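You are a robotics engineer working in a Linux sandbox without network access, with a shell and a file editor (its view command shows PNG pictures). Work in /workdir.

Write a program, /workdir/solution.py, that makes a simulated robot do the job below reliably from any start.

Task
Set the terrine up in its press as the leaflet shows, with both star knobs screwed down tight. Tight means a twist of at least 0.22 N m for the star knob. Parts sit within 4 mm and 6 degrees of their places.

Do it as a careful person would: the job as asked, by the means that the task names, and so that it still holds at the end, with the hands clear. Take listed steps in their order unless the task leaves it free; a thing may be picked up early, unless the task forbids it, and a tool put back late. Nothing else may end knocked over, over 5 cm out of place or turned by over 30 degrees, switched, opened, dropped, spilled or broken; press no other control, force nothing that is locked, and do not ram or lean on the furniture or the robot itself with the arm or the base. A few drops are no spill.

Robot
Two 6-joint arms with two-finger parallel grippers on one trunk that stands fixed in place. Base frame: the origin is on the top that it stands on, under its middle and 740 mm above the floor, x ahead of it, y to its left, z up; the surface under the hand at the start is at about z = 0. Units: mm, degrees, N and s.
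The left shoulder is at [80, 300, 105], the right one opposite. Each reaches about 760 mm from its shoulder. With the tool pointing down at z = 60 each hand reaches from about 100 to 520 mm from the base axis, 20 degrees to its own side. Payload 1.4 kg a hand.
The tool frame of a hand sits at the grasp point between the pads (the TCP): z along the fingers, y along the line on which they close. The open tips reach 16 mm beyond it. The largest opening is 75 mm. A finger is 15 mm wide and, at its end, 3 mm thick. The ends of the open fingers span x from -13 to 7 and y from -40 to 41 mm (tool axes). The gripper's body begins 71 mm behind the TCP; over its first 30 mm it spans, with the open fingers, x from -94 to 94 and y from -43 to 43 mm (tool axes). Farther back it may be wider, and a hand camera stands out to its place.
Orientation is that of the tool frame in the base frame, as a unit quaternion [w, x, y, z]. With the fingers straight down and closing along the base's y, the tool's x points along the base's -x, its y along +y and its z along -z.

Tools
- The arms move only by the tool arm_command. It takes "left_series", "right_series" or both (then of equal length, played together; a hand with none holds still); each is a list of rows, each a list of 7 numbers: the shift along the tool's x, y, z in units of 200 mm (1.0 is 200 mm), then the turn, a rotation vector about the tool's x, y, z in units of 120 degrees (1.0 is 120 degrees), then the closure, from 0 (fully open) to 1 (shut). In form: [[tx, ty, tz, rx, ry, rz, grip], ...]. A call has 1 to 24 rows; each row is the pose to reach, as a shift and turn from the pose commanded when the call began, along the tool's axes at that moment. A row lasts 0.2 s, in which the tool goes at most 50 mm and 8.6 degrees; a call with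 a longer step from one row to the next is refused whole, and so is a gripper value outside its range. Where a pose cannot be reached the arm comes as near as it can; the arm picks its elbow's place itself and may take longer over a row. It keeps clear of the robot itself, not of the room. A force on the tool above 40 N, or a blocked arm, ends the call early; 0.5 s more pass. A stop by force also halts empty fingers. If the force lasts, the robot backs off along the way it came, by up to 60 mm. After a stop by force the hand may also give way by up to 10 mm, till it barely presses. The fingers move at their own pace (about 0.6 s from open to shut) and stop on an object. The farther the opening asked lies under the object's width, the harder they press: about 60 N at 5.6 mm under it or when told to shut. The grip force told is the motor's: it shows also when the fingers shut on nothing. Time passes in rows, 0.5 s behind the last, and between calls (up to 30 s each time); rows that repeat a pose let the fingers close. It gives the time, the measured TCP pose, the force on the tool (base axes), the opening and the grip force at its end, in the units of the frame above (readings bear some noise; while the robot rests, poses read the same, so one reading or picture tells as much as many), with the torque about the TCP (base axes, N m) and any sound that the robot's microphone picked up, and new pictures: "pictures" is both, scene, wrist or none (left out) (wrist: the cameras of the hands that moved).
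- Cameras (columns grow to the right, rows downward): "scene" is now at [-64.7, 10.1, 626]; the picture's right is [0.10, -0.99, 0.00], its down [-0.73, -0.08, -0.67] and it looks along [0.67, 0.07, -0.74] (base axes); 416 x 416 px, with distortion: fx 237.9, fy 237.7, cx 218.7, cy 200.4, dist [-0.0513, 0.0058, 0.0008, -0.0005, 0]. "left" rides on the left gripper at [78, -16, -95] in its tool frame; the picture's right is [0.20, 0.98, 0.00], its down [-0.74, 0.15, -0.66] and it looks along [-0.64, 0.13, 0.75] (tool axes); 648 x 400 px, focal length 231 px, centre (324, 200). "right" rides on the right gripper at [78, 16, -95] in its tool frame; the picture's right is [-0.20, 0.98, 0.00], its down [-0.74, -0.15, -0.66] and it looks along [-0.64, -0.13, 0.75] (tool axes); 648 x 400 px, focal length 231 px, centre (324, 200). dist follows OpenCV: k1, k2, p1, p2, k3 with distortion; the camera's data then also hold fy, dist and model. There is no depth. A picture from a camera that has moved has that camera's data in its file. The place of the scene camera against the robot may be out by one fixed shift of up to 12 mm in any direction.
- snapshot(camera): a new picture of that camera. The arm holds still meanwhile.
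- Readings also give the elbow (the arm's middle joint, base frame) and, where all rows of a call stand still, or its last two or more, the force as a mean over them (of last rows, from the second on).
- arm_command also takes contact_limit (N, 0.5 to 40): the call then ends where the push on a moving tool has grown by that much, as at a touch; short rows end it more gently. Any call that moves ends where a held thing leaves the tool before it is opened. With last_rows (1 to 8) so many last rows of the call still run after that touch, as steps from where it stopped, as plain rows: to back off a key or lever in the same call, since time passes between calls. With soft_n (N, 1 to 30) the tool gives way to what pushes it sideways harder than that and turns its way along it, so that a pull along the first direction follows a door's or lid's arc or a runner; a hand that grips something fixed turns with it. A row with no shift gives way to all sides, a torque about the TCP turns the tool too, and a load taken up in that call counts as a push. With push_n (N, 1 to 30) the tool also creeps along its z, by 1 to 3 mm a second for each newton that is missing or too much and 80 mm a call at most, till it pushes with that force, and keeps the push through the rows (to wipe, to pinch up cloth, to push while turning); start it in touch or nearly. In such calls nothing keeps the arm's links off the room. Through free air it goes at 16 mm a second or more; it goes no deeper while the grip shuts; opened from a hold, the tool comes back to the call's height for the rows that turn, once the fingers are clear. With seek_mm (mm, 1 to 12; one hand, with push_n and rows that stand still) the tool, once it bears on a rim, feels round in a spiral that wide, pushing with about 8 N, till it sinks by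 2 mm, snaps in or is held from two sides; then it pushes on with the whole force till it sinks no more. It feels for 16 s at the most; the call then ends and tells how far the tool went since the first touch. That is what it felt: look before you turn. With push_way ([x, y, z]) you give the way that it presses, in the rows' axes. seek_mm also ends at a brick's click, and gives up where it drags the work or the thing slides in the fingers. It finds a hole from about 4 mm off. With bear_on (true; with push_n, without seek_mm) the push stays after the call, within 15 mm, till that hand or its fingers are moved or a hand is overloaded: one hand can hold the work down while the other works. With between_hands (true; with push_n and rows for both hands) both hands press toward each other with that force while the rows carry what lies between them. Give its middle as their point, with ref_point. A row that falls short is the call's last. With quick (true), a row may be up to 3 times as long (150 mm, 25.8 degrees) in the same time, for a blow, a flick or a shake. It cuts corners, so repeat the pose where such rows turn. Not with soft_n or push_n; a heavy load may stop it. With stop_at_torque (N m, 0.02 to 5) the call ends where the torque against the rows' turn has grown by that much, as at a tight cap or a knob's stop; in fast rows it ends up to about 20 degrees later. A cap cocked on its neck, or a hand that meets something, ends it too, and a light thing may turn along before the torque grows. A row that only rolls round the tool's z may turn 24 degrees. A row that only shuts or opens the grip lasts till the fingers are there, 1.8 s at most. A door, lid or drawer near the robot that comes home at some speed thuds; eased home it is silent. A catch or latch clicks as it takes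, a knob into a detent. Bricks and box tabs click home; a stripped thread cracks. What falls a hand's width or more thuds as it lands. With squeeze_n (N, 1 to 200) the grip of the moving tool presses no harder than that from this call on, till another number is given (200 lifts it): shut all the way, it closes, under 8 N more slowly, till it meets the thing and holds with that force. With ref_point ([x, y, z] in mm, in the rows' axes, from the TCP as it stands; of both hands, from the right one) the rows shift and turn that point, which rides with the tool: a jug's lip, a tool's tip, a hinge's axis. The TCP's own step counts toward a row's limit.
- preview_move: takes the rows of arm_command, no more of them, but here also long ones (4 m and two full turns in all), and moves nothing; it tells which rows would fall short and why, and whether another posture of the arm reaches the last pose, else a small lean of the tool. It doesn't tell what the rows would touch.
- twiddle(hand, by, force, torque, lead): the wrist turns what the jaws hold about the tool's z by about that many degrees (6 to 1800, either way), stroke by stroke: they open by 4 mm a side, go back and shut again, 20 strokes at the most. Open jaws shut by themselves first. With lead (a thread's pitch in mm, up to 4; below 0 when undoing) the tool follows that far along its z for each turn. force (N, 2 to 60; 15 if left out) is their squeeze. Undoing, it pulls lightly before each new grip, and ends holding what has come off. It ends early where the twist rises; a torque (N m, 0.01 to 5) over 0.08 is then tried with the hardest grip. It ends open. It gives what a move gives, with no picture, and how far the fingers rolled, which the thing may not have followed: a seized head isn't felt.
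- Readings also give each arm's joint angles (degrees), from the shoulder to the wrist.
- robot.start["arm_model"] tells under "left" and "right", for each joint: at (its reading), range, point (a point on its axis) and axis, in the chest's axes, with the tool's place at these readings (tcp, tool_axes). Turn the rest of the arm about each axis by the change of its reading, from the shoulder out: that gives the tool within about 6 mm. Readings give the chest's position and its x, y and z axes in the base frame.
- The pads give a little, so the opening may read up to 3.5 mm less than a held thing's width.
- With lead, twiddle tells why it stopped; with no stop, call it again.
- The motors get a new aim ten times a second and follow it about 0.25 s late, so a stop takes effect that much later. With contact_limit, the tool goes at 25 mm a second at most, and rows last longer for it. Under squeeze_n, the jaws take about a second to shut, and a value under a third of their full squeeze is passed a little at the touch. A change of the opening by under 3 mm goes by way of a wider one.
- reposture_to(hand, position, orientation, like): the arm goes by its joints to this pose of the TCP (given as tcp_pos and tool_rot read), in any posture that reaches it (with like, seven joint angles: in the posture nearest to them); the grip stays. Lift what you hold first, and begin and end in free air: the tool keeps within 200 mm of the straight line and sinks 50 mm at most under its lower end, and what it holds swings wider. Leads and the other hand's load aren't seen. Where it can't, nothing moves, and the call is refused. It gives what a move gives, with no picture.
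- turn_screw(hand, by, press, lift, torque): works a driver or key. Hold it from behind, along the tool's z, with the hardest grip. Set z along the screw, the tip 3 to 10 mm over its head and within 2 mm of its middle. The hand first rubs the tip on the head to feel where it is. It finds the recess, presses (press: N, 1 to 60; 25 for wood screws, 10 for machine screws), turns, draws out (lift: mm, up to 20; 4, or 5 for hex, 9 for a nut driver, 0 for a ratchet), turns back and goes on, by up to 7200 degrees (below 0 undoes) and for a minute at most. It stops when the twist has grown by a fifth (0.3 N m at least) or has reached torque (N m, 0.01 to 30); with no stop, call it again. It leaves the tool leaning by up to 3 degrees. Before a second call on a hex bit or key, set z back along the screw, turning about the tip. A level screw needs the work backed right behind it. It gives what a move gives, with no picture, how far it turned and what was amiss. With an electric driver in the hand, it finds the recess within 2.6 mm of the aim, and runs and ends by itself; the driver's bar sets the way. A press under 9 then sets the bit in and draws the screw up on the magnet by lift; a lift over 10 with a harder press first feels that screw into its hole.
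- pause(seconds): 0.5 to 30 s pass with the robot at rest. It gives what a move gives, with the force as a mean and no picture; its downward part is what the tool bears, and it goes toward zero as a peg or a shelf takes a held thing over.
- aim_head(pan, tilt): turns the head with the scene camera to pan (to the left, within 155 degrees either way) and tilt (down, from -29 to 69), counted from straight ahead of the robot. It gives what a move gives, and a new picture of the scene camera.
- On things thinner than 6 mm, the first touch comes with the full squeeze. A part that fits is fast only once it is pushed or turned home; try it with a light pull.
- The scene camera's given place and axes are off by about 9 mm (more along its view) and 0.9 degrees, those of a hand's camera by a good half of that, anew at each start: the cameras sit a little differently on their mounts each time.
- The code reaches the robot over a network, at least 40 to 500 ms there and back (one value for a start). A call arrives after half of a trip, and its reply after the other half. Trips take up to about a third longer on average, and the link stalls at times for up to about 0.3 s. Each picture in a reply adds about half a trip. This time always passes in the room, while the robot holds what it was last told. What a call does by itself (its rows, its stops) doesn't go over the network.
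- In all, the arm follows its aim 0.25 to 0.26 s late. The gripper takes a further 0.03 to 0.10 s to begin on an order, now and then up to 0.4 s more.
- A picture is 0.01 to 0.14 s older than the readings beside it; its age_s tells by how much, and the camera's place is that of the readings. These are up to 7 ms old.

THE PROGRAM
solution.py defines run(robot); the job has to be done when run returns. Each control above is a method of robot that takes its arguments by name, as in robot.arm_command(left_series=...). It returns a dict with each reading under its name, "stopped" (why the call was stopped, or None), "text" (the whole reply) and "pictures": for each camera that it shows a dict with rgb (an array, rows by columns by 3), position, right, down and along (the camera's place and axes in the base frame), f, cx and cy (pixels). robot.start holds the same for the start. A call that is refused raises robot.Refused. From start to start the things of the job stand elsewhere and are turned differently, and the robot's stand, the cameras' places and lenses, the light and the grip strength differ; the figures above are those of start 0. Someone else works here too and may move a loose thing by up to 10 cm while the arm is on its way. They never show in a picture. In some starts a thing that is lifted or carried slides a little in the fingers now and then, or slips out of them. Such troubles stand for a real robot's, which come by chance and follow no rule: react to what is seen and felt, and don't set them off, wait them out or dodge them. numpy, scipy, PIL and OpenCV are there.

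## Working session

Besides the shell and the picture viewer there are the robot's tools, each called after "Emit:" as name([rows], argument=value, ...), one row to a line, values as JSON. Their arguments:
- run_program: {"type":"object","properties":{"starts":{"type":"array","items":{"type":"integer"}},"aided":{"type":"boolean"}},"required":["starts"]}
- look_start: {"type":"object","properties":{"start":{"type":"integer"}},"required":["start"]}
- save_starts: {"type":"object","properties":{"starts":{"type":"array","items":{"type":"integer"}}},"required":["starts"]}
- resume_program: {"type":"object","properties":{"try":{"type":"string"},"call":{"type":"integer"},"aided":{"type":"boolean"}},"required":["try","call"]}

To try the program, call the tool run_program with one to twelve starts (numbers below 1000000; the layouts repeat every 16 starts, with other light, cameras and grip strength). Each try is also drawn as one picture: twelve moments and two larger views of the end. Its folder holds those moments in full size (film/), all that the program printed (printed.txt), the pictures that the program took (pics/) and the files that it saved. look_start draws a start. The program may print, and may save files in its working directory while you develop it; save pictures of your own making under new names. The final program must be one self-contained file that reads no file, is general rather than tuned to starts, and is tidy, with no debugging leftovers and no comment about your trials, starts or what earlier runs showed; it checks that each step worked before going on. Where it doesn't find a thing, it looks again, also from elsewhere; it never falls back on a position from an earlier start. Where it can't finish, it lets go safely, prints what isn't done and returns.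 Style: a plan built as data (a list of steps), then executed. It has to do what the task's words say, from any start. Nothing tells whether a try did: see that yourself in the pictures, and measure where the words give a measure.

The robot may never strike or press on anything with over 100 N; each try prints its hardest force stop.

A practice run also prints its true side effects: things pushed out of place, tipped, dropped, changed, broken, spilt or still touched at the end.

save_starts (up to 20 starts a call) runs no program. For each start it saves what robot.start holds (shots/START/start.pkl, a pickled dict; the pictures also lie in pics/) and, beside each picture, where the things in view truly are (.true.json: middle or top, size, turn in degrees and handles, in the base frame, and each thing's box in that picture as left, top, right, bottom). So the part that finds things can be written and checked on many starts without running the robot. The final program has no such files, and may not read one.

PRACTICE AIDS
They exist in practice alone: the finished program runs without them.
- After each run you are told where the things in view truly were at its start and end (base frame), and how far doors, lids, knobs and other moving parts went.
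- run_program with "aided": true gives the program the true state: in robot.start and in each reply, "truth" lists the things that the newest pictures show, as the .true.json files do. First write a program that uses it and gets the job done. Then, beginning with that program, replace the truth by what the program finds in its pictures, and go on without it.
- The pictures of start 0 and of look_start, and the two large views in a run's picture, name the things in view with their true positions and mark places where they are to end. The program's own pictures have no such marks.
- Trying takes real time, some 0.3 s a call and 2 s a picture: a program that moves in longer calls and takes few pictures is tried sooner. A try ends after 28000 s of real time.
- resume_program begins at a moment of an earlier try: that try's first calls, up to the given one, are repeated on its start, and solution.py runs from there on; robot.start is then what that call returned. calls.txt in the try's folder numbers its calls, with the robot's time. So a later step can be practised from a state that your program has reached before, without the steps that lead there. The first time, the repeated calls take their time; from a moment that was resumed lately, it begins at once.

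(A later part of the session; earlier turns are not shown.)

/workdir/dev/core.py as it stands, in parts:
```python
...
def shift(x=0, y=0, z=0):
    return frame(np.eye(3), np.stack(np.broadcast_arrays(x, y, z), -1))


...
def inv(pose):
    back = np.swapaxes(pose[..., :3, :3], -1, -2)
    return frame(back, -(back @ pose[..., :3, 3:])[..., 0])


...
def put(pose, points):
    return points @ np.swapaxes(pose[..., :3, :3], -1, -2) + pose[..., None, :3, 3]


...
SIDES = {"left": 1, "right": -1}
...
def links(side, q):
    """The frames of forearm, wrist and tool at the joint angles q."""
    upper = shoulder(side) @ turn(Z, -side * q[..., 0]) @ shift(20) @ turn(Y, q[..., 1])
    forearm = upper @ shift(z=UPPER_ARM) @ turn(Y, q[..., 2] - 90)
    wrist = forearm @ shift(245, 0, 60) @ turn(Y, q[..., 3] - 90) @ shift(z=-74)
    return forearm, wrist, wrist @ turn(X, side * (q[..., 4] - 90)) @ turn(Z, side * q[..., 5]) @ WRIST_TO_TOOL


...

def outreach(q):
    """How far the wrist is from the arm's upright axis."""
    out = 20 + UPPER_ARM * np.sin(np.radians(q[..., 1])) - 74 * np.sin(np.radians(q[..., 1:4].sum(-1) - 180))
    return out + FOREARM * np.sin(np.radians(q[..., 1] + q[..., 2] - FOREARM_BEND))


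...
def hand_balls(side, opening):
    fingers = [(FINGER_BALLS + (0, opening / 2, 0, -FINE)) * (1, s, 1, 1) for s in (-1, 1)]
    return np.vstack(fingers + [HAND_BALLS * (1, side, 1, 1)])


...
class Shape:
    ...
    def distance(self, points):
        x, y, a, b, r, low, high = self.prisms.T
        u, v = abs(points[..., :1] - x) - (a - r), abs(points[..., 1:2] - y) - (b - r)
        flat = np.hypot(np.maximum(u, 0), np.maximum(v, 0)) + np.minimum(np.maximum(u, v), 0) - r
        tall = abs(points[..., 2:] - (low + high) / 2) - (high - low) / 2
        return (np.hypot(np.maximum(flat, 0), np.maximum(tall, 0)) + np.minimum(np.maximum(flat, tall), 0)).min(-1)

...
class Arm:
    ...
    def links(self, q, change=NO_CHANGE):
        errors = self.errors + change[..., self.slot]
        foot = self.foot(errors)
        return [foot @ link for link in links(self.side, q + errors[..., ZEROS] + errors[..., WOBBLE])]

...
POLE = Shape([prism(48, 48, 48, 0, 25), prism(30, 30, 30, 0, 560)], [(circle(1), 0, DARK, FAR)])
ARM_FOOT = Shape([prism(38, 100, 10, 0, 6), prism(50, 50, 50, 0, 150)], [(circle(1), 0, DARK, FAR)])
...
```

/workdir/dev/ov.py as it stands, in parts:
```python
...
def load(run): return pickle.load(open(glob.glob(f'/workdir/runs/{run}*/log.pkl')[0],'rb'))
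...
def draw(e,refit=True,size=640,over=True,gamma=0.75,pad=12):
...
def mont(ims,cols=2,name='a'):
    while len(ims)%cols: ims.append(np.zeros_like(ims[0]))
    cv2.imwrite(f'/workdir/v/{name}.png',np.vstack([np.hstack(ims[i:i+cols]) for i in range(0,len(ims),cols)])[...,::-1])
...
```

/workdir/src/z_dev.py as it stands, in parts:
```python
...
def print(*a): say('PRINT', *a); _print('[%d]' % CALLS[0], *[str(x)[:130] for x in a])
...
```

Emit:
run_program(starts=[0], aided=true)

```text
start 0: the program ran to its end; ended at 102 s after 50 calls; force stops 0; side effects: none; picture: runs/019_start0/film.png
truly, at the start (base frame, mm): terrine press middle [380.0, 17.0, 67.0], turned -2.0 degrees; drip tray middle [287.0, 258.0, 10.0], turned 164.0 degrees; terrine mould middle [557.0, 241.0, 30.0], turned -169.0 degrees; pressing plate middle [565.0, -399.0, 18.0], turned 59.0 degrees; bridge bar middle [553.0, -83.0, 6.0], turned -92.0 degrees; pusher block middle [465.0, -233.0, 20.0], turned -140.0 degrees; pusher block middle [399.0, -230.0, 20.0], turned 143.0 degrees; star knob middle [405.0, -93.0, 12.0], turned -155.0 degrees; star knob middle [290.0, -199.0, 12.0], turned -136.0 degrees; tart shell middle [357.0, -487.0, 12.0], turned 124.0 degrees; salmon cone middle [463.0, -518.0, 49.0], turned 90.0 degrees; tart shell middle [277.0, -487.0, 12.0], turned 90.0 degrees; avocado cone middle [527.0, -518.0, 49.0], turned 90.0 degrees; pastry tray middle [317.0, -527.0, 6.0], turned -90.0 degrees; cone stand middle [495.0, -550.0, 15.0], turned -90.0 degrees; tart shell middle [357.0, -567.0, 12.0], turned 141.0 degrees
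truly, at the end (base frame, mm): terrine press middle [380.0, 17.0, 67.0], turned -2.0 degrees; drip tray middle [287.0, 258.0, 10.0], turned 164.0 degrees; terrine mould middle [557.0, 241.0, 30.0], turned -169.0 degrees; pressing plate middle [565.0, -399.0, 18.0], turned 59.0 degrees; bridge bar middle [553.0, -83.0, 6.0], turned -92.0 degrees; pusher block middle [465.0, -233.0, 20.0], turned -140.0 degrees; pusher block middle [399.0, -230.0, 20.0], turned 143.0 degrees; star knob middle [405.0, -93.0, 12.0], turned -155.0 degrees; star knob middle [290.0, -199.0, 12.0], turned -136.0 degrees; tart shell middle [357.0, -487.0, 12.0], turned 124.0 degrees; salmon cone middle [463.0, -518.0, 49.0], turned 90.0 degrees; tart shell middle [277.0, -487.0, 12.0], turned 90.0 degrees; avocado cone middle [527.0, -518.0, 49.0], turned 90.0 degrees; pastry tray middle [317.0, -527.0, 6.0], turned -90.0 degrees; terrine press leaflet middle [679.0, -50.0, 133.0], turned -90.0 degrees; salmon cone middle [463.0, -582.0, 49.0], turned 90.0 degrees
fresh [0.03, 0.11, -0.18, 0.14, 0.06, -0.01]
spoilt [0.76, -0.79, 0.57, 0.69, -0.65, 0.84]
resync 1.0 [-0.19, 0.42, 0.12, -0.55, 0.39, -0.18] None []
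resynced [-0.01, 0.02, -0.24, 0.08, 0.05, 0.03]
resync 1.0 [0.25, -0.52, 0.72, -0.45, -0.51, 0.23] None []
resynced at park [-0.03, -0.08, -0.07, -0.03, -0.06, -0.05]
resync 0.8999999999999915 [-0.06, -0.02, 0.04, -0.03, -0.07, -0.05] None []
resynced on the spot [0.02, -0.01, 0.0, -0.06, 0.01, 0.03]
```

```bash
cd /workdir/dev; cat > /tmp/f.py <<'E'
from ov import *
L=load('018_start57')
for e in L:
    if e['kind']=='move' and e['n'] in (155,161,166,167,168,169,170,171):
        print(e['n'],e['who'],e['h'],'q0',e['q0'],'goal',e['aims'][-1],'got',e['q'],'outreach',outreach(e['q']))
        side=SIDES[e['h']]
        for q in (e['q'],e['aims'][-1]):
            fo,w,t=links(side,q);B=hand_balls(side,e['w']);P=put(t,B[:,:3])
            d=ARM_FOOT.distance(put(inv(shift(60,300*side)),P))-B[:,3];i=d.argmin()
            print('   tcp',t[:3,3],'foot gap %.1f'%d.min(),B[i],P[i],'pole %.1f'%(POLE.distance(P)-B[:,3]).min())
E
/workdir/py /tmp/f.py; cd ..; awk '/\[119\] CHOOSE plate/{f=1} f{print; n++} n>45{exit}' runs/018_start51/say.txt | cut -c1-180
```

```text
155 ['take', 'approach', 'glide'] right q0 [ 47.99 -36.84 134.2   84.02 107.53  95.04] goal [ 44.14 -36.61 142.6   74.12 108.07  90.48] got [ 47.28 -37.04 135.85  82.4  107.59  94.36] outreach 110.70165934355546
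   tcp [ 141.1 -224.6   91.7] foot gap 12.3 [ -3.   -40.15 -46.     9.  ] [ 104.17 -244.03  136.37] pole 90.7
   tcp [ 148.97 -227.26   61.34] foot gap 15.4 [ -3.   -40.15 -46.     9.  ] [ 112.02 -246.75  105.98] pole 96.5
161 ['take', 'approach', 'glide'] right q0 [ 47.39 -36.55 134.23  82.63 108.06  93.72] goal [ 44.16 -36.86 142.63  74.07 107.05  90.47] got [ 46.45 -36.91 138.14  78.82 107.97  92.28] outreach 113.37011308042776
   tcp [ 146.1 -223.2   81.5] foot gap 15.9 [ -3.   -40.15 -46.     9.  ] [ 109.08 -243.48  125.72] pole 92.0
   tcp [ 147.01 -224.85   61.49] foot gap 15.6 [ -3.   -40.15 -46.     9.  ] [ 110.48 -245.08  106.14] pole 94.9
167 ['take', 'approach', 'glide'] right q0 [ 34.2  -40.6  135.61  74.76  95.86  35.07] goal [ 34.92 -39.4  143.85  66.07  96.87  36.12] got [ 33.91 -40.08 143.65  66.53  96.06  35.11] outreach 114.98101131228589
   tcp [ 145.7 -233.2   63.2] foot gap 16.2 [  90.   18. -111.   24.] [  35.81 -213.29  154.16] pole 162.3
   tcp [ 146.4  -232.53   61.2 ] foot gap 17.8 [ -8. -31. -83.  17.] [ 136.47 -263.39  144.05] pole 160.4
169 ['take', 'approach', 'glide'] right q0 [ 33.91 -40.15 143.63  66.46  96.    35.04] goal [ 33.97 -38.24 149.43  59.4   96.85  34.69] got [ 33.47 -39.   149.16  59.83  96.36  34.55] outreach 117.40261581286066
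   tcp [ 149.  -233.5   37.4] foot gap 14.3 [  58.   12. -116.   16.] [  68.79 -220.16  139.15] pole 162.7
   tcp [ 148.91 -234.04   34.98] foot gap 14.7 [  58.   12. -116.   16.] [  69.05 -219.83  136.88] pole 162.7
170 ['approach', 'settle', 'glide'] right q0 [ 33.47 -39.   149.16  59.83  96.36  34.55] goal [ 33.85 -37.62 151.2   56.96  96.68  35.07] got [ 33.43 -37.95 150.77  57.14  96.41  34.55] outreach 119.64765213279566
   tcp [ 151.1 -232.4   28.8] foot gap 15.8 [  58.   12. -116.   16.] [  70.8  -218.95  130.46] pole 161.9
   tcp [ 149.52 -233.03   26.35] foot gap 16.0 [  58.   12. -116.   16.] [  69.86 -218.61  128.39] pole 161.4
171 ['fetch', 'take', 'grip'] right q0 [ 33.43 -37.95 150.77  57.14  96.41  34.55] goal [ 33.85 -37.62 151.2   56.96  96.68  35.07] got [ 33.4  -37.74 150.81  57.11  96.34  34.53] outreach 119.93709955602515
   tcp [ 150.7 -232.5   28.3] foot gap 15.8 [  58.   12. -116.   16.] [  70.8  -218.93  130.26] pole 161.9
   tcp [ 149.52 -233.03   26.35] foot gap 16.0 [  58.   12. -116.   16.] [  69.86 -218.61  128.39] pole 161.4
[119] CHOOSE plate 44.49 ('right', (0, 0, 20, 90), array([-37.5, -37.5, -84.2])) 0.0s
[122]    obs right plate OK s0.45 l1003 [ 0.3 -2.2  1.3  0.3 -0.7  0.1] wide s0.46 at [ 537.5 -306.8   18. ] err [3.5 1.2 0. ] yaw 0.4 tilt 0
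[124]    obs right plate OK s0.66 l1037 [-0.8  0.8  0.7 -0.1 -0.  -0. ] wide s0.66 at [ 537.4 -306.6   18. ] err [3.4 1.4 0. ] yaw 0.3 tilt 0
[131]    obs right plate* OK s0.64 l1099 [-0.2 -0.6  1.  -0.3 -0.2 -0.3] wide s0.64 at [ 534.3 -305.8   40.6] err [3.3 0.2 2.6] yaw 0.1 tilt 1
[134]    obs right press OK s0.70 l1004 [ 1.6  1.7  0.8 -0.   0.1 -0.3] wide s0.71 at [491.1  88.4  66.8] err [ 1.1  1.4 -0.2] yaw 0.3 tilt 0
[134]    obs right mould OK s0.86 l448 [ 0.   0.1 -0.4 -0.2  0.9 -0.3] at [492.8  87.6  44.8] err [ 0.8  1.6 -0.2] yaw 0.5 tilt 0
[134]    obs right plate* OK s0.50 l1120 [-0.1 -1.   0.1  1.5 -0.1 -0.1] wide s0.36 at [488.6  92.4 107.2] err [-0.4  2.4  0.2] yaw -0.9 tilt 0
[135]       mv insert.settle.glide [-0.2 -0.8 20.7 -0.1  0.1 -0. ] F [-4.5, -5.0, -2.9] w 35.4
[136]    obs right press OK s0.72 l1079 [ 0.5  0.1  0.1  0.  -0.2  0. ] wide s0.72 at [491.   88.7  66.8] err [ 1.   1.7 -0.2] yaw 0.4 tilt 0
[136]    obs right mould OK s0.88 l396 [-0.   0.3 -0.1 -0.1  0.1 -0. ] at [492.9  87.7  44.7] err [ 0.9  1.7 -0.3] yaw 0.5 tilt 0
[136]    obs right plate* OK s0.50 l1128 [-0.  -0.8  0.1 -0.1  0.   0. ] wide s0.39 at [490.8  89.   98.6] err [-1.2  2.   0.6] yaw -0.5 tilt 2
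[137]       mv insert.settle.glide [-0.   2.2 16.2  0.3 -0.3  0. ] F [1.3, 2.3, 1.5] w 35.4
[138]       mv insert.settle.glide [ 0.1  0.2 19.1 -0.   0.   0. ] F [2.4, 3.6, -1.0] w 35.4
[139]       mv insert.sinks.glide [-1.7  2.5 17.6  1.1  0.7 -0.2] F [4.9, 4.7, 2.4] w 35.4
[141]       mv insert.sinks.wiggle [-1.4  3.9 16.4  1.3  0.5 -0.1] F [-7.0, -8.6, -2.5] w 35.4
[142]       mv place.insert.glide [-1.4  3.9 18.8  0.9  0.3 -0.1] F [-3.1, -3.3, -2.6] w 35.4
[142]    ASIDE [0.2 0.  0.  0.  0.  0. ]
[143]       mv insert.settle.glide [-0.2  0.2 18.4 -0.1  0.   0. ] F [-3.4, -3.5, -3.1] w 35.4
[144]    obs right press OK s0.69 l1110 [ 0.8  0.9  0.5  0.   0.  -0.2] wide s0.69 at [491.   88.8  66.8] err [ 1.   1.8 -0.2] yaw 0.4 tilt 0
[144]    obs right mould OK s0.87 l380 [-0.   0.2 -0.1 -0.   0.   0. ] at [493.   87.7  44.7] err [ 1.   1.7 -0.3] yaw 0.5 tilt 0
[144]    obs right plate* OK s0.51 l1134 [-0.  -0.6  0.1 -0.2 -0.   0.1] wide s0.39 at [491.4  89.5  95.7] err [-1.6  1.5  0.7] yaw -0.3 tilt 2
[145]       mv insert.settle.glide [-0.1  0.5 19.9  0.   0.  -0. ] F [2.8, 4.2, 0.4] w 35.4
[146]       mv insert.sinks.glide [ 0.2  3.  16.5  1.2  0.2 -0.3] F [4.5, 5.1, 2.7] w 35.4
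[148]       mv insert.sinks.wiggle [-1.4  4.6 16.4  1.3  0.4 -0. ] F [1.6, 2.4, 1.6] w 35.4
[149]       mv place.insert.glide [-1.2  4.3 20.3  1.3  0.4 -0. ] F [-4.4, -4.3, -2.4] w 35.4
[149]    ASIDE [0.2 0.  0.  0.  0.  0. ]
[150]       mv insert.settle.glide [ 0.2 -0.4 19.4 -0.1 -0.  -0.1] F [-3.2, -5.2, -3.3] w 35.4
[151]    obs right press OK s0.71 l1096 [ 0.5  0.3  0.   0.  -0.  -0.1] wide s0.71 at [491.   88.8  66.8] err [ 1.   1.8 -0.2] yaw 0.4 tilt 0
[151]    obs right mould OK s0.87 l394 [ 0.   0.2 -0.1 -0.   0.  -0. ] at [493.1  87.7  44.6] err [ 1.1  1.7 -0.4] yaw 0.5 tilt 0
[151]    obs right plate* OK s0.51 l1138 [ 0.  -0.4  0.  -0.2 -0.   0. ] wide s0.41 at [491.5  88.7  97.4] err [-2.5  1.7  0.4] yaw -0.5 tilt 2
[152]       mv insert.settle.glide [ 0.6 -0.2 16.6 -0.2 -0.2  0.1] F [1.5, 2.6, 0.6] w 35.4
[153]       mv insert.settle.glide [ 0.1  0.8 20.5  0.2 -0.  -0. ] F [-1.7, -2.2, -3.1] w 35.4
[154]       mv insert.settle.glide [-0.1  0.3 18.9  0.   0.3 -0.2] F [2.9, 4.7, 1.1] w 35.4
[155]       mv insert.sinks.glide [-0.7  1.4 17.   0.9  0.5  0.2] F [1.7, 2.6, 0.7] w 35.4
[157]       mv insert.sinks.wiggle [-0.7  1.7 16.5  0.7  0.4  0.2] F [-4.3, -4.9, -1.5] w 35.4
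[158]       mv place.insert.glide [-0.2  1.5 18.5  0.4 -0.   0.2] F [-4.1, -5.2, -1.8] w 35.4
[158]    ASIDE [ 1.1 -0.5  0.   0.   0.  -0.3]
[159]       mv insert.settle.glide [ 1.5 -1.5 19.5 -0.3 -0.  -0.4] F [-4.3, -4.7, -3.5] w 35.4
[160]    obs right press OK s0.69 l1091 [ 0.5  0.6  0.2  0.1 -0.  -0.1] wide s0.69 at [491.   88.9  66.8] err [ 1.   1.9 -0.2] yaw 0.4 tilt 0
[160]    obs right mould OK s0.86 l382 [-0.   0.2 -0.  -0.   0.  -0. ] at [493.1  87.8  44.6] err [ 1.1  1.8 -0.4] yaw 0.5 tilt 0
[160]    obs right plate* OK s0.49 l1141 [ 0.  -0.4  0.  -0.2 -0.  -0. ] wide s0.41 at [490.7  87.9  97. ] err [-3.3  1.9  1. ] yaw -0.9 tilt 2
[161]       mv insert.settle.glide [ 1.8 -0.6 18.  -0.1 -0.3 -0.2] F [3.1, 4.7, 0.2] w 35.4
[162]       mv insert.sinks.glide [ 0.8  1.6 16.5  1.2  0.3 -0.8] F [3.8, 4.3, 2.2] w 35.4
[164]       mv insert.sinks.wiggle [-0.3  2.8 16.4  1.1  0.5 -0.5] F [-4.2, -5.4, -2.2] w 35.4
[165]       mv place.insert.glide [ 0.1  2.6 19.9  0.8  0.2 -0.4] F [-4.0, -5.0, -1.9] w 35.4
[165]    ASIDE [ 1.1 -0.5  0.   0.   0.  -0.3]
```

```bash
cd /workdir/dev; OLD=1 python3 ov.py 018_start51 plate 122 131 134 160
```

```text
(no output)
```

View /workdir/v/a.png

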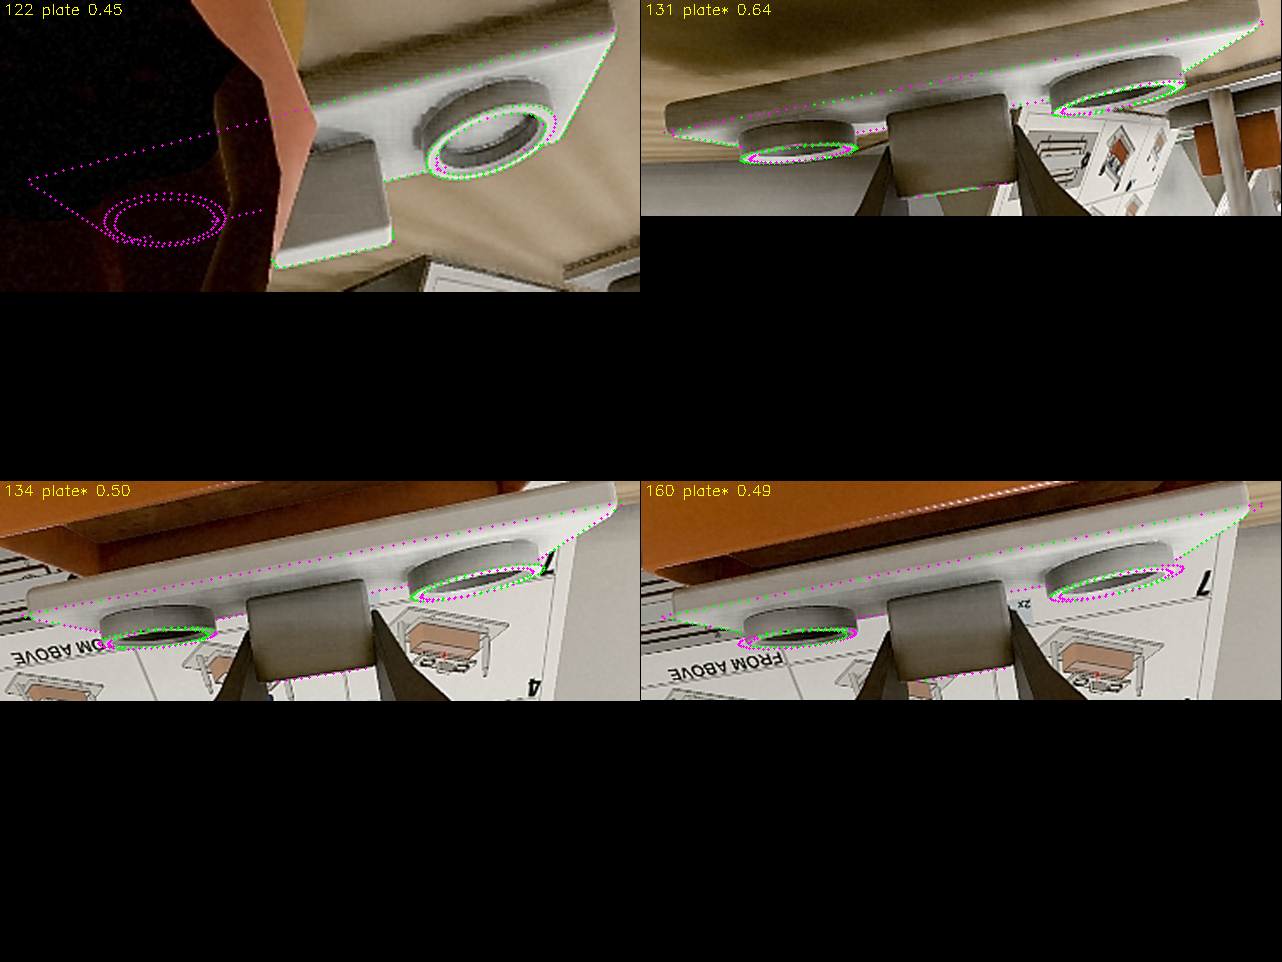

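```bash
cd /workdir/dev; cat dims.py | head -50
```

```text
from ov import *
def fitdims(E,make,p0,sig,iters=(5,4,3,3,2.5,2,2,2),verbose=True,bias=0.25):
    names=list(p0);p=np.array([p0[k] for k in names],float);pp=p.copy();sig=np.array([sig.get(k,1.5) for k in names]) 
    P=[pic(e) for e in E];offs=[]
    for e,q in zip(E,P):
        f=sight(e,q,make(**dict(zip(names,p)))).fit();offs.append(np.r_[f.offset if f else np.zeros(6),0])
    for reach in iters:
        H=np.diag(1/sig**2);g=H@(pp-p);keep=[];sup=[];per={}
        sh=make(**dict(zip(names,p)));dsh=[make(**dict(zip(names,p+0.002*np.eye(len(p))[i]))) for i in range(len(p))]
        for k,(e,q) in enumerate(zip(E,P)):
            S=sight(e,q,sh);pts,px,out,ln,c=S.visible(offs[k][:6])
            if len(pts)<8: continue
            pose=S.seen@twist(offs[k][:6]);eye=inv(pose)[:3,3];allp=sh.edges(eye)[0]
            idx=np.array([np.argmin(abs(allp-x).sum(1)) for x in pts])
            m,cl=q.edges_near(px+out*offs[k][6],out,c,reach);w=cl*ln/2.5
            Jo=((q.project(put(S.seen@twist(offs[k][:6]+np.eye(6)*0.01),pts))-px)*out).sum(2)/0.01;Jo=np.vstack([Jo,np.ones(len(px))])
            Jp=[]
            for d in dsh:
                a=d.edges(eye)[0];Jp.append(((q.project(put(pose,a[idx]))-px)*out).sum(1)/0.002 if len(a)==len(allp) else np.zeros(len(px)))
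            Jp=np.array(Jp);Jp[abs(Jp)>20]=0
            pr=np.zeros((7,7));pr[:6,:6]=np.linalg.inv(S.spread*2);pr[6,6]=1/bias**2
            A=(Jo*w)@Jo.T+pr;B=(Jo*w)@Jp.T;b=(Jo*w)@m-pr@offs[k]
            H+=(Jp*w)@Jp.T-B.T@np.linalg.solve(A,B);g+=(Jp*w)@m-B.T@np.linalg.solve(A,b);keep.append((k,A,B,b));sup.append(cl@ln/ln.sum())
        d=np.linalg.solve(H,g);p+=d
        for k,A,B,b in keep: offs[k]+=np.linalg.solve(A,b-B@d)
    sd=np.sqrt(np.diag(np.linalg.inv(H)))
    if verbose: print(len(sup),'sup %.2f min %.2f'%(np.mean(sup),np.min(sup)),' '.join('%s=%.2f(%.2f)'%t for t in zip(names,p,sd)),'bias %.2f'%np.mean([o[6] for o in offs]))
    return dict(zip(names,p))
def obs(runs,kind,ok=None):
    return [e for r in runs for f in glob.glob(f'/workdir/runs/{r}*/log.pkl') for e in pickle.load(open(f,'rb')) if e['kind']=='obs' and e['thing']==kind and (ok is None or ok(e))]
NAMES = {'terrine press': 'press', 'drip tray': 'tray', 'terrine mould': 'mould', 'pressing plate': 'plate', 'bridge bar': 'bar', 'pusher block': 'block', 'star knob': 'knob'}
def cam(e): return e['place']@inv(e['seen']@twist(e['fit'][0] if e['ok'] else np.zeros(6)))
def truth(e,kind=None):
    c=put(e['place'],np.array([[0,0,SHAPES[e['thing']].height/2]]))[0]
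    return min([t for t in e['truth'] or [] if NAMES.get(t['name'])==(kind or e['thing'])],key=lambda t:norm(c-t['centre']),default=None)
def good(e):
    t=truth(e);return bool(t) and t['tilt']<7 and norm(put(e['place'],np.array([[0,0,SHAPES[e['thing']].height/2]]))[0]-t['centre'])<12
def depth(E,shape=None,show=False):
    out=[]
    for e in E:
        t=truth(e);C=cam(e);e=dict(e);ray=inv(e['seen'])[:3,3];ray=ray/norm(ray)
        e['spread']=e['spread']+np.diag([1,1,1,.3,.3,.3]);e['spread'][:3,:3]+=36*np.outer(ray,ray)
        S=sight(e,shape=shape);f=S.fit()
        if not f: continue
        c=put(C@S.seen@twist(f.offset),np.array([[0,0,S.shape.height/2]]))[0];d=c-t['centre'];r=c-C[:3,3];dist=norm(r);r/=dist
        side=np.cross(r,(0,0,1));side/=norm(side);up=np.cross(side,r)
        out.append([d@r,d@side,d@up,f.support,dist,np.degrees(np.arcsin(-r[2])),e['n']])
    out=np.array(out)
    if show: print(out)
    print('   n',len(out),'ray/side/up/sup mean',out[:,:4].mean(0),'sd',out[:,:4].std(0));return out
```

```bash
cd /workdir; grep -E "PRINT|CHOOSE bar" runs/018_start56/say.txt | cut -c1-150;  awk '/CHOOSE bar/{f=1} f{print; n++} n>50{exit}' runs/018_start56/say.txt | cut -c1-180
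```

```text
[153] CHOOSE bar 20.48 ('left', (0, 0, 1, 0), array([  0., -12.,   0.])) 0.0s
[259] PRINT To place the bar: the bar does not go in.
[270] CHOOSE bar 17.77 ('left', (0, 0, 1, 0), array([  0., -12.,   0.])) 0.0s
[272] PRINT To place the bar: the bar is not where it was thought to be.
[279] CHOOSE bar 22.75 ('left', (0, 0, 1, 0), array([  0., -12.,   0.])) 0.0s
[538] PRINT The terrine is in its press and both knobs are tight.
[538] PRINT real 2519 cpu 51
[153] CHOOSE bar 20.48 ('left', (0, 0, 1, 0), array([  0., -12.,   0.])) 0.0s
[159]    obs left bar OK s0.92 l479 [ 0.9 -2.6 -0.  -0.2 -0.2 -0.3] at [202.2 -58.6   6. ] err [-0.8 -5.6 -0. ] yaw -0.7 tilt 0
[161]    obs left bar OK s0.51 l530 [-2.2 -6.6 -2.2 -0.5  0.4  0.2] wide s0.55 at [202.  -58.3   6. ] err [ -2.  -82.3   0. ] yaw -0.4 tilt 0
[166]    obs left bar* OK s0.65 l448 [ 0.5 -0.1  0.9  0.  -1.3  0.1] wide s0.65 at [202.8 -61.6  31.3] err [ -4.2 -81.6   2.3] yaw -1.2 tilt 1
[168]    obs left press OK s0.89 l177 [ 0.7  2.7  0.1  0.2 -0.1  0.3] at [404.9  94.6  66.8] err [ 1.9 -7.4 -0.2] yaw -0.9 tilt 0
[168]    obs left bar* OK s0.66 l444 [ 0.   0.2  0.6  0.1 -0.   0.1] wide s0.74 at [406.8  89.8 152.8] err [ 73.8 -29.2  -0.2] yaw -1.3 tilt 0
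[169]       mv insert.settle.glide [ 4.3 -0.8 30.3 -0.1 -0.8  0. ] F [3.8, -3.7, -0.6] w 27.7
[170]       mv insert.settle.glide [-0.1  1.1 31.5  0.1 -0.4 -0.2] F [-0.1, -0.8, -3.9] w 27.7
[171]    obs left press OK s0.93 l185 [ 0.1  0.3 -0.   0.1 -0.1 -0.2] at [404.9  94.6  66.8] err [ 1.9 -7.4 -0.2] yaw -0.9 tilt 0
[171]    obs left bar* OK s0.75 l443 [-0.2  0.1 -0.4  0.1  0.4  0.1] wide s0.75 at [405.1  95.7 146.9] err [ 74.1 -29.3  -1.1] yaw -0.7 tilt 0
[172]       mv insert.settle.glide [ 4.1 -1.  28.9 -0.1 -1.1 -0.2] F [3.6, -1.7, -0.7] w 27.7
[173]       mv insert.settle.glide [ 3.2 -0.1 28.3 -0.3 -0.7  0.1] F [-1.3, 0.3, -2.7] w 27.7
[174]       mv insert.settle.glide [-0.1  1.  28.2  0.4 -0.1  0.2] F [0.3, 0.0, -2.3] w 27.7
[175]       mv insert.settle.glide [ 0.1  1.4 28.1  0.3 -0.   0. ] F [-1.2, 0.7, -2.2] w 27.7
[176]       mv insert.settle.glide [-0.3 -1.1 27.6 -0.   0.1 -0.2] F [-2.1, 1.9, -4.0] w 27.7
[177]       mv insert.sinks.glide [ 5.1  0.3 25.2 -0.5 -1.7  0.3] F [5.1, -3.7, 3.4] w 27.7
[179]       mv insert.sinks.wiggle [ 2.9  0.4 23.1 -0.2 -1.1 -0. ] F [4.2, -3.0, 0.6] w 27.7
[180]       mv place.insert.glide [ 7.1  0.3 31.9 -0.4 -2.   0.1] F [-3.4, 1.4, -4.7] w 27.7
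[180]    ASIDE [-0.1  0.3  0.   0.   0.  -0.2]
[181]       mv insert.settle.glide [ 3.9 -1.1 31.8 -0.3 -1.2 -0.1] F [-3.0, 2.1, -5.1] w 27.7
[182]       mv insert.settle.glide [ 1.5  0.5 31.4  0.1 -0.1 -0.2] F [-2.4, 0.7, -4.1] w 27.7
[183]    obs left press OK s0.94 l182 [-0.   0.9 -0.1  0.1  0.  -0. ] at [404.9  94.7  66.8] err [ 1.9 -7.3 -0.2] yaw -0.9 tilt 0
[183]    obs left bar* OK s0.75 l442 [-0.3  0.   0.2 -0.   0.7 -0.2] wide s0.72 at [406.   94.3 147.7] err [ 73.  -29.7  -1.3] yaw -1.2 tilt 1
[184]       mv insert.settle.glide [ 4.9  0.1 28.1  0.2 -0.9 -0.1] F [4.2, -1.9, 0.0] w 27.7
[185]       mv insert.settle.glide [ 0.4  1.7 28.8  0.2 -0.4  0. ] F [1.3, -0.7, -2.0] w 27.7
[186]       mv insert.settle.glide [ 0.1 -0.5 27.9 -0.1 -0.  -0.4] F [-6.7, 4.8, -6.5] w 27.7
[187]       mv insert.settle.glide [ 0.9  0.9 28.1 -0.  -0.2  0. ] F [2.8, -0.9, 0.3] w 27.7
[188]       mv insert.settle.glide [ 0.5  0.5 28.2  0.1 -0.1 -0.1] F [2.1, -0.5, -0.7] w 27.7
[189]       mv insert.sinks.glide [ 4.1 -1.4 26.4 -0.6 -2.2 -0.4] F [4.6, -2.4, 4.3] w 27.7
[191]       mv insert.sinks.wiggle [ 3.5  1.  23.4 -0.2 -1.1 -0.3] F [4.3, -2.9, 1.9] w 27.7
[192]       mv place.insert.glide [ 7.4  0.3 31.5 -0.3 -2.2 -0.3] F [-3.5, 2.1, -5.0] w 27.7
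[192]    ASIDE [-0.1  0.3  0.   0.   0.  -0.2]
[193]       mv insert.settle.glide [ 4.5 -1.4 31.5 -0.2 -1.2 -0.3] F [-3.2, 1.4, -3.2] w 27.7
[194]       mv insert.settle.glide [ 0.1  1.5 31.4  0.  -0.   0.1] F [-2.0, 0.4, -2.6] w 27.7
[195]    obs left press OK s0.94 l180 [ 0.2  1.5 -0.1  0.1 -0.   0. ] at [404.8  94.7  66.8] err [ 1.8 -7.3 -0.2] yaw -0.9 tilt 0
[195]    obs left bar* OK s0.74 l440 [-0.2 -0.   0.2 -0.   0.6 -0.1] wide s0.75 at [404.8  95.1 147.3] err [ 73.8 -28.9  -1.7] yaw -0.9 tilt 1
[196]       mv insert.settle.glide [ 4.3  0.  27.5  0.1 -0.9 -0. ] F [3.5, -2.8, -0.9] w 27.7
[197]       mv insert.settle.glide [ 2.3  0.  29.8 -0.2 -0.8 -0.2] F [-0.4, -0.5, -3.1] w 27.7
[198]       mv insert.settle.glide [ 0.1  0.3 27.8  0.   0.1 -0.3] F [-4.7, 3.4, -6.2] w 27.7
[199]       mv insert.sinks.glide [ 4.4 -1.4 25.2 -0.3 -1.8 -0.3] F [4.8, -3.3, 2.8] w 27.7
[201]       mv insert.sinks.wiggle [ 3.2  1.  23.1 -0.  -1.1 -0. ] F [4.0, -3.5, 1.6] w 27.7
[202]       mv place.insert.glide [ 7.3  0.5 31.8 -0.2 -2.2 -0. ] F [-4.3, 2.5, -4.5] w 27.7
[202]    ASIDE [-0.1  0.3  0.   0.   0.  -0.2]
[203]       mv insert.settle.glide [ 3.5 -1.7 32.  -0.3 -0.8 -0.2] F [-6.5, 3.7, -6.6] w 27.7
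[204]       mv insert.settle.glide [-1.2  1.4 28.7  0.2  0.4  0.1] F [-0.1, -0.2, -3.5] w 27.7
[205]    obs left press OK s0.91 l182 [ 0.3  1.2  0.   0.1 -0.1  0. ] at [404.8  94.7  66.8] err [ 1.8 -7.3 -0.2] yaw -0.9 tilt 0
[205]    obs left bar* OK s0.70 l438 [-0.2 -0.   0.3  0.   0.8 -0.1] wide s0.70 at [403.9  95.7 144.6] err [ 73.9 -29.3  -2.4] yaw -0.9 tilt 2
[206]       mv insert.settle.glide [ 4.1  0.1 28.7  0.2 -1.1 -0.2] F [3.2, -0.3, -1.6] w 27.7
[207]       mv insert.settle.glide [ 2.7  0.9 29.2  0.1 -0.8 -0. ] F [-1.2, -0.2, -3.2] w 27.7
[208]       mv insert.settle.glide [-0.6 -0.8 28.3 -0.2  0.1 -0.2] F [-3.6, 2.2, -4.1] w 27.7
[209]       mv insert.settle.glide [ 2.6  1.9 27.9  0.2 -0.5 -0.1] F [1.4, -0.3, 0.0] w 27.7
```

```bash
cd /workdir; awk '/CHOOSE bar/{f=1} f{print; n++} n>85{exit}' runs/018_start57/say.txt | grep -v "obs head" | cut -c1-180
```

```text
[190] CHOOSE bar 20.54 ('left', (0, 0, 1, 0), array([  0., -12.,   0.])) 0.0s
[196]    obs left bar OK s0.81 l479 [-0.  -1.4 -0.2 -0.2 -0.  -0.2] wide s0.81 at [128.9 100.3   6. ] err [1.9 2.3 0. ] yaw 0.3 tilt 0
[198]    obs left bar OK s0.82 l539 [-0.1 -0.9 -0.4 -0.1 -0.  -0.1] wide s0.82 at [128.9 100.3   6. ] err [ 1.9  2.3 -0. ] yaw 0.2 tilt 0
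[203]    obs left bar* OK s0.79 l466 [-0.  -0.1 -0.3 -0.1 -0.3 -0.2] wide s0.79 at [129.2  98.7  29.1] err [2.2 1.7 0.1] yaw 0.1 tilt 0
[205]    obs left press OK s0.59 l381 [-0.3  2.7 -0.1  0.3  0.   0.1] wide s0.62 at [315.2 119.5  66.8] err [ 2.2  2.5 -0.2] yaw 0.2 tilt 0
[205]    obs left bar* OK s0.41 l458 [-0.  -0.6 -0.6 -0.1  1.7  0.2] wide s0.53 [-2.3  0.1  0.7  0.2  6.8  0.6] at [299.5 115.6 153.5] err [ 1.5  5.6 -0.5] yaw -1.5 tilt 25
[206]       mv insert.settle.glide [ -1.6 -15.1  31.9  -3.5   0.4   1.7] F [0.5, -3.8, 1.1] w 27.5
[207]       mv insert.settle.glide [ -2.  -14.4  32.1  -3.1  -0.    1.6] F [-1.9, -2.4, 1.7] w 27.5
[208]    obs left press OK s0.62 l385 [ 0.2  2.   0.2  0.3 -0.   0. ] wide s0.64 at [315.2 119.6  66.8] err [ 2.2  2.6 -0.2] yaw 0.2 tilt 0
[208]    obs left bar* none s0.39 l449 [-0.3 -0.1 -0.6 -0.1  2.1  0. ] wide s0.51 [-2.3  0.5  2.2  0.5  6.2  0.3] at [299.8 121.1 148. ] err [ 0.8  5.1 -1. ] yaw -1.1 tilt 26
[209]       mv insert.settle.glide [ -3.5 -16.2  27.4  -3.7   0.5   1.6] F [-2.5, -1.3, 0.6] w 27.5
[210]       mv insert.settle.glide [ -3.6 -15.2  27.1  -3.6   0.5   1.6] F [-6.0, 1.6, -3.1] w 27.5
[211]       mv insert.settle.glide [ -3.5 -14.1  26.9  -3.6   0.7   1.6] F [-8.4, 1.5, -2.6] w 27.5
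[212]       mv insert.settle.glide [ -3.4 -13.   27.5  -3.2   0.5   1.6] F [-6.3, -2.3, 0.1] w 27.5
[213]       mv insert.settle.glide [ -3.3 -11.7  27.5  -2.8   0.4   1.5] F [-6.3, -2.1, 1.0] w 27.5
[214]       mv insert.sinks.glide [ -5.1 -14.7  25.3  -2.5   0.3   1.7] F [-0.7, -2.3, 4.3] w 27.5
[216]       mv insert.sinks.wiggle [ -7.1 -14.5  21.6  -2.9   1.    1.9] F [-2.3, 0.0, 0.4] w 27.5
[217]       mv place.insert.glide [ -7.1 -14.8  30.2  -3.2   1.2   2. ] F [-3.4, 0.2, -4.2] w 27.5
[217]    ASIDE [ 0.1 -0.6  0.   0.   0.  -0.2]
[218]       mv insert.settle.glide [ -6.5 -14.4  30.1  -3.    1.2   1.8] F [-4.5, 2.5, -3.6] w 27.5
[219]       mv insert.settle.glide [ -6.6 -13.2  29.3  -3.5   1.5   1.6] F [-7.0, 1.7, -4.9] w 27.5
[220]    obs left press OK s0.66 l393 [ 0.6  2.   0.1  0.3 -0.1 -0. ] wide s0.67 at [315.2 119.6  66.8] err [ 2.2  2.6 -0.2] yaw 0.2 tilt 0
[220]    obs left bar* OK s0.42 l442 [-0.7 -0.2 -0.4  0.   3.3  0.3] wide s0.47 at [300.4 126.1 145. ] err [ 0.4  5.1 -1. ] yaw -2.1 tilt 23
[221]       mv insert.settle.glide [ -7.5 -15.8  27.5  -3.4   1.5   1.7] F [0.4, -2.2, 1.2] w 27.5
[222]       mv insert.settle.glide [ -7.7 -14.7  27.2  -3.3   1.3   1.7] F [-7.5, 2.2, -4.3] w 27.5
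[223]       mv insert.settle.glide [ -6.2 -14.6  27.1  -3.1   1.3   1.3] F [-7.8, 2.4, -3.1] w 27.5
[224]       mv insert.settle.glide [ -6.7 -13.5  26.5  -3.1   1.4   1.4] F [-7.7, 1.5, -1.3] w 27.5
[225]       mv insert.settle.glide [ -5.  -13.4  25.3  -3.2   1.3   0.9] F [-10.5, 4.2, -2.6] w 27.5
[226]       mv insert.sinks.glide [ -8.6 -15.4  22.7  -2.7   1.2   1.3] F [0.1, -0.6, 3.5] w 27.5
[228]       mv insert.sinks.wiggle [ -8.8 -14.8  20.8  -2.8   1.2   1.8] F [-5.3, 1.7, -1.4] w 27.5
[229]       mv insert.sinks.glide [-10.7 -16.9  12.2  -2.5   1.7   1.9] F [-1.8, 0.3, 8.9] w 27.5
[230]       mv insert.sinks.glide [-12.3 -18.1   3.7  -3.1   2.1   1.6] F [-3.3, 0.3, 9.7] w 27.5
[231]       mv place.release.relax [-12.9 -19.1   4.5  -3.3   2.3   1.7] F [-1.4, 1.3, 0.3] w 27.5
[234]    obs left press OK s0.58 l427 [ 0.  -0.2  0.1  0.  -0.1  0.1] wide s0.58 at [315.2 119.6  66.8] err [ 2.2  2.6 -0.2] yaw 0.2 tilt 0
[234]    obs left bar FAIL s0.25 l516 [-0.3 -3.1 -1.1  0.  -0.5 -2. ] wide s0.30 at [296.1 131.6 120.4] err [ 70.1  17.6 114.4] yaw 7.8 tilt 0
[234] PRINT To place the bar: the bar is not seen to sit well.
[238]    obs left press OK s0.60 l437 [-0.2  0.6 -0.  -0.   0.   0.1] wide s0.61 at [315.2 119.6  66.8] err [ 2.2  2.6 -0.2] yaw 0.2 tilt 0
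[238]    obs left bar none s0.37 l376 [ 0.1  0.7 -0.3 -0.4 -0.8 -0.3] wide s0.36 at [296.  131.5 120.4] err [ 70.   17.5 114.4] yaw 7.8 tilt 0
[240]    obs left press OK s0.69 l265 [-0.2 -0.2 -0.2  0.   0.1 -0.1] wide s0.69 at [315.2 119.6  66.8] err [ 2.2  2.6 -0.2] yaw 0.2 tilt 0
[240]    obs left bar none s0.39 l541 [ 0.7  0.4  2.6 -2.  -2.8  0.6] wide s0.38 at [296.  131.6 120.4] err [ 70.   17.6 114.4] yaw 7.8 tilt 0
[240] PRINT To place the bar: the bar is not where it was thought to be.
[248] ADOPT bar 1.27 (array([227.7, 116.5,  -0. ]), -93, 0) 1.80[228 117   0] 1.80[228 117   0] 1.79[228 116   0] 1.08[332 120 114] 1.04[333 119 114]
[248] ADOPT knob 1.27 (array([ 77. , -88.4,  -0. ]), 178, 0) 1.72[ 77 -88   0] 1.69[ 77 -88   0] 1.69[ 77 -89   0] 1.69[ 262 -139    0] 1.68[ 262 -139    0]
[248] ADOPT knob 1.27 (array([ 261.9, -138.5,   -0. ]), -160, 0) 1.69[ 262 -139    0] 1.68[ 262 -139    0] 1.67[ 262 -139    0] 1.53[ 262 -139    0] 1.51[ 262 -139    0]
[248] CHOOSE bar 25.07 ('left', (0, 0, 1, 0), array([ 0., -6.,  0.])) 0.1s
[252]    obs left bar OK s0.87 l513 [ 0.2 -0.7 -0.2 -0.1 -0.  -0.4] at [227.9 116.5   6. ] err [ 1.9  2.5 -0. ] yaw 0.8 tilt 0
[254]    obs left bar OK s0.84 l564 [ 0.  -0.4 -0.3 -0.1 -0.  -0.1] wide s0.84 at [227.9 116.5   6. ] err [ 1.9  2.5 -0. ] yaw 0.8 tilt 0
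[258]       mv take.withdraw.glide [ -1.4 -87.4 -85.4  -0.   -0.3  -5.2] F [-1.1, -0.4, -4.6] w 27.5
[259]    obs left bar* OK s0.79 l458 [-0.4  0.1 -0.7 -0.   0.  -0.3] wide s0.80 at [228.2 118.   29.6] err [ 3.2  3.  -0.4] yaw 0.8 tilt 0
[261]    obs left press OK s0.62 l192 [-0.3  0.6 -0.2  0.1  0.1  0. ] wide s0.63 at [315.1 119.6  66.8] err [ 2.1  2.6 -0.2] yaw 0.2 tilt 0
[261]    obs left bar* OK s0.80 l458 [ 0.1 -0.2  0.5 -0.   0.3  0.1] wide s0.80 at [314.8 119.3 153.3] err [1.8 4.3 0.3] yaw 0.3 tilt 0
[262]       mv insert.settle.glide [ 0.3  0.3 29.5  0.  -0.1 -0.3] F [1.9, -1.7, -1.7] w 27.5
[263]    obs left press OK s0.61 l195 [ 0.1  0.6  0.   0.1 -0.  -0. ] wide s0.61 at [315.1 119.7  66.8] err [ 2.1  2.7 -0.2] yaw 0.2 tilt 0
[263]    obs left bar* OK s0.80 l457 [ 0.1 -0.1  0.3 -0.   0.2  0.1] wide s0.78 at [315.  119.5 145.8] err [2.  4.5 0.8] yaw 0.1 tilt 0
[264]       mv insert.sinks.glide [-0.2  0.  16.7 -0.2  0.3 -0. ] F [3.0, -1.4, -0.5] w 27.5
[265]       mv insert.sinks.glide [-0.  -1.1  2.  -0.2 -0.1  0.2] F [2.3, -1.0, -1.1] w 27.5
[266]       mv insert.sinks.glide [ 0.  -1.1  0.  -0.1  0.  -0.1] F [1.0, -0.8, 4.2] w 27.5
[267]       mv place.release.relax [-0.1 -1.2  0.4 -0.1 -0.   0. ] F [0.4, -1.4, 2.5] w 27.5
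[270]    obs left press OK s0.70 l414 [-0.7  0.  -0.6 -0.1  0.   0.2] wide s0.71 at [315.1 119.7  66.8] err [ 2.1  2.7 -0.2] yaw 0.2 tilt 0
[270]    obs left bar OK s0.61 l528 [-0.6  0.6 -1.  -0.  -0.  -0. ] wide s0.64 at [314.3 120.  115.7] err [ 2.3  3.  -0.3] yaw 0.1 tilt 0
[270]    SEAT bar True [ -0.3  -0.8 109.7] yaw -0.1 tilt 0.1
[270] CHOOSE knob 12.55 ('left', (2, 0, 7, 270), array([ -8.5, -16.6, -53.5])) 0.1s
[270] CHOOSE knob 12.68 ('left', (2, 0, 7, 90), array([-14.1, -14.1, -89.2])) 0.1s
[272]    obs left knob OK s0.70 l248 [ 2.7  1.1  0.7  0.2 -0.1 -0.6] wide s0.73 at [ 76.8 -88.6  11.9] err [ 2.8  0.4 -0.1] yaw 1.7 tilt 0
[274]    obs left knob OK s0.72 l274 [ 0.7  1.1 -0.1  0.1 -0.  -0.1] wide s0.73 at [ 76.8 -88.7  11.9] err [ 2.8  0.3 -0.1] yaw 1.7 tilt 0
[280]    obs left knob* OK s0.73 l233 [-1.6  1.2  0.9 -0.3  1.2  0.2] wide s0.76 at [ 78.2 -88.5  35.7] err [ 3.2 -0.5  0.7] yaw 1.6 tilt 0
[283]    obs left press OK s0.73 l239 [-0.8  0.2 -0.2  0.   0.   0.1] wide s0.72 at [315.3 119.8  66.8] err [ 2.3  2.8 -0.2] yaw 0.2 tilt 0
[283]    obs left knob* OK s0.81 l233 [ 0.1  0.8 -0.5 -0.1  0.  -0.1] wide s0.84 at [310.2 237.5 157.7] err [ 3.2  4.5 -0.3] yaw 1.0 tilt 1
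[284]       mv insert.settle.glide [ 0.3 -0.8  9.3 -0.1  0.   0.1] F [3.5, -0.5, 1.4] w 40.8
[285]    obs left press OK s0.76 l243 [ 0.8  0.2 -0.   0.  -0.1 -0. ] wide s0.76 at [315.3 119.8  66.8] err [ 2.3  2.8 -0.2] yaw 0.2 tilt 0
[285]    obs left knob* OK s0.82 l236 [ 0.1  0.4 -0.3  0.  -0.1 -0.1] wide s0.85 at [309.6 238.6 151. ] err [ 2.6  3.6 -0. ] yaw 0.2 tilt 1
[286]       mv insert.settle.glide [ 0.2  0.4  7.3  0.1 -0.3  0.2] F [-0.3, -0.2, 1.1] w 40.8
[287]       mv insert.bites.glide [-0.5  1.9  1.   0.3  0.1  0.1] F [1.2, -0.8, 2.1] w 40.8
[289]       mv insert.bites.wiggle [-1.3  2.2 -0.9  0.2  0.3  0.1] F [-0.4, 0.1, -0.9] w 40.8
```

```bash
cd /workdir/dev; cat > /tmp/f.py <<'E'
from ov import *
ims=[]
for run,ns in (('018_start56',(159,161,166,171)),('018_start57',(205,261))):
    for e in load(run):
        if e['kind']=='obs' and e['thing']=='bar' and e['n'] in ns: ims.append(draw(e,refit=False,size=520,pad=700))
mont(ims,3)
E
/workdir/py /tmp/f.py
```

```text
(no output)
```

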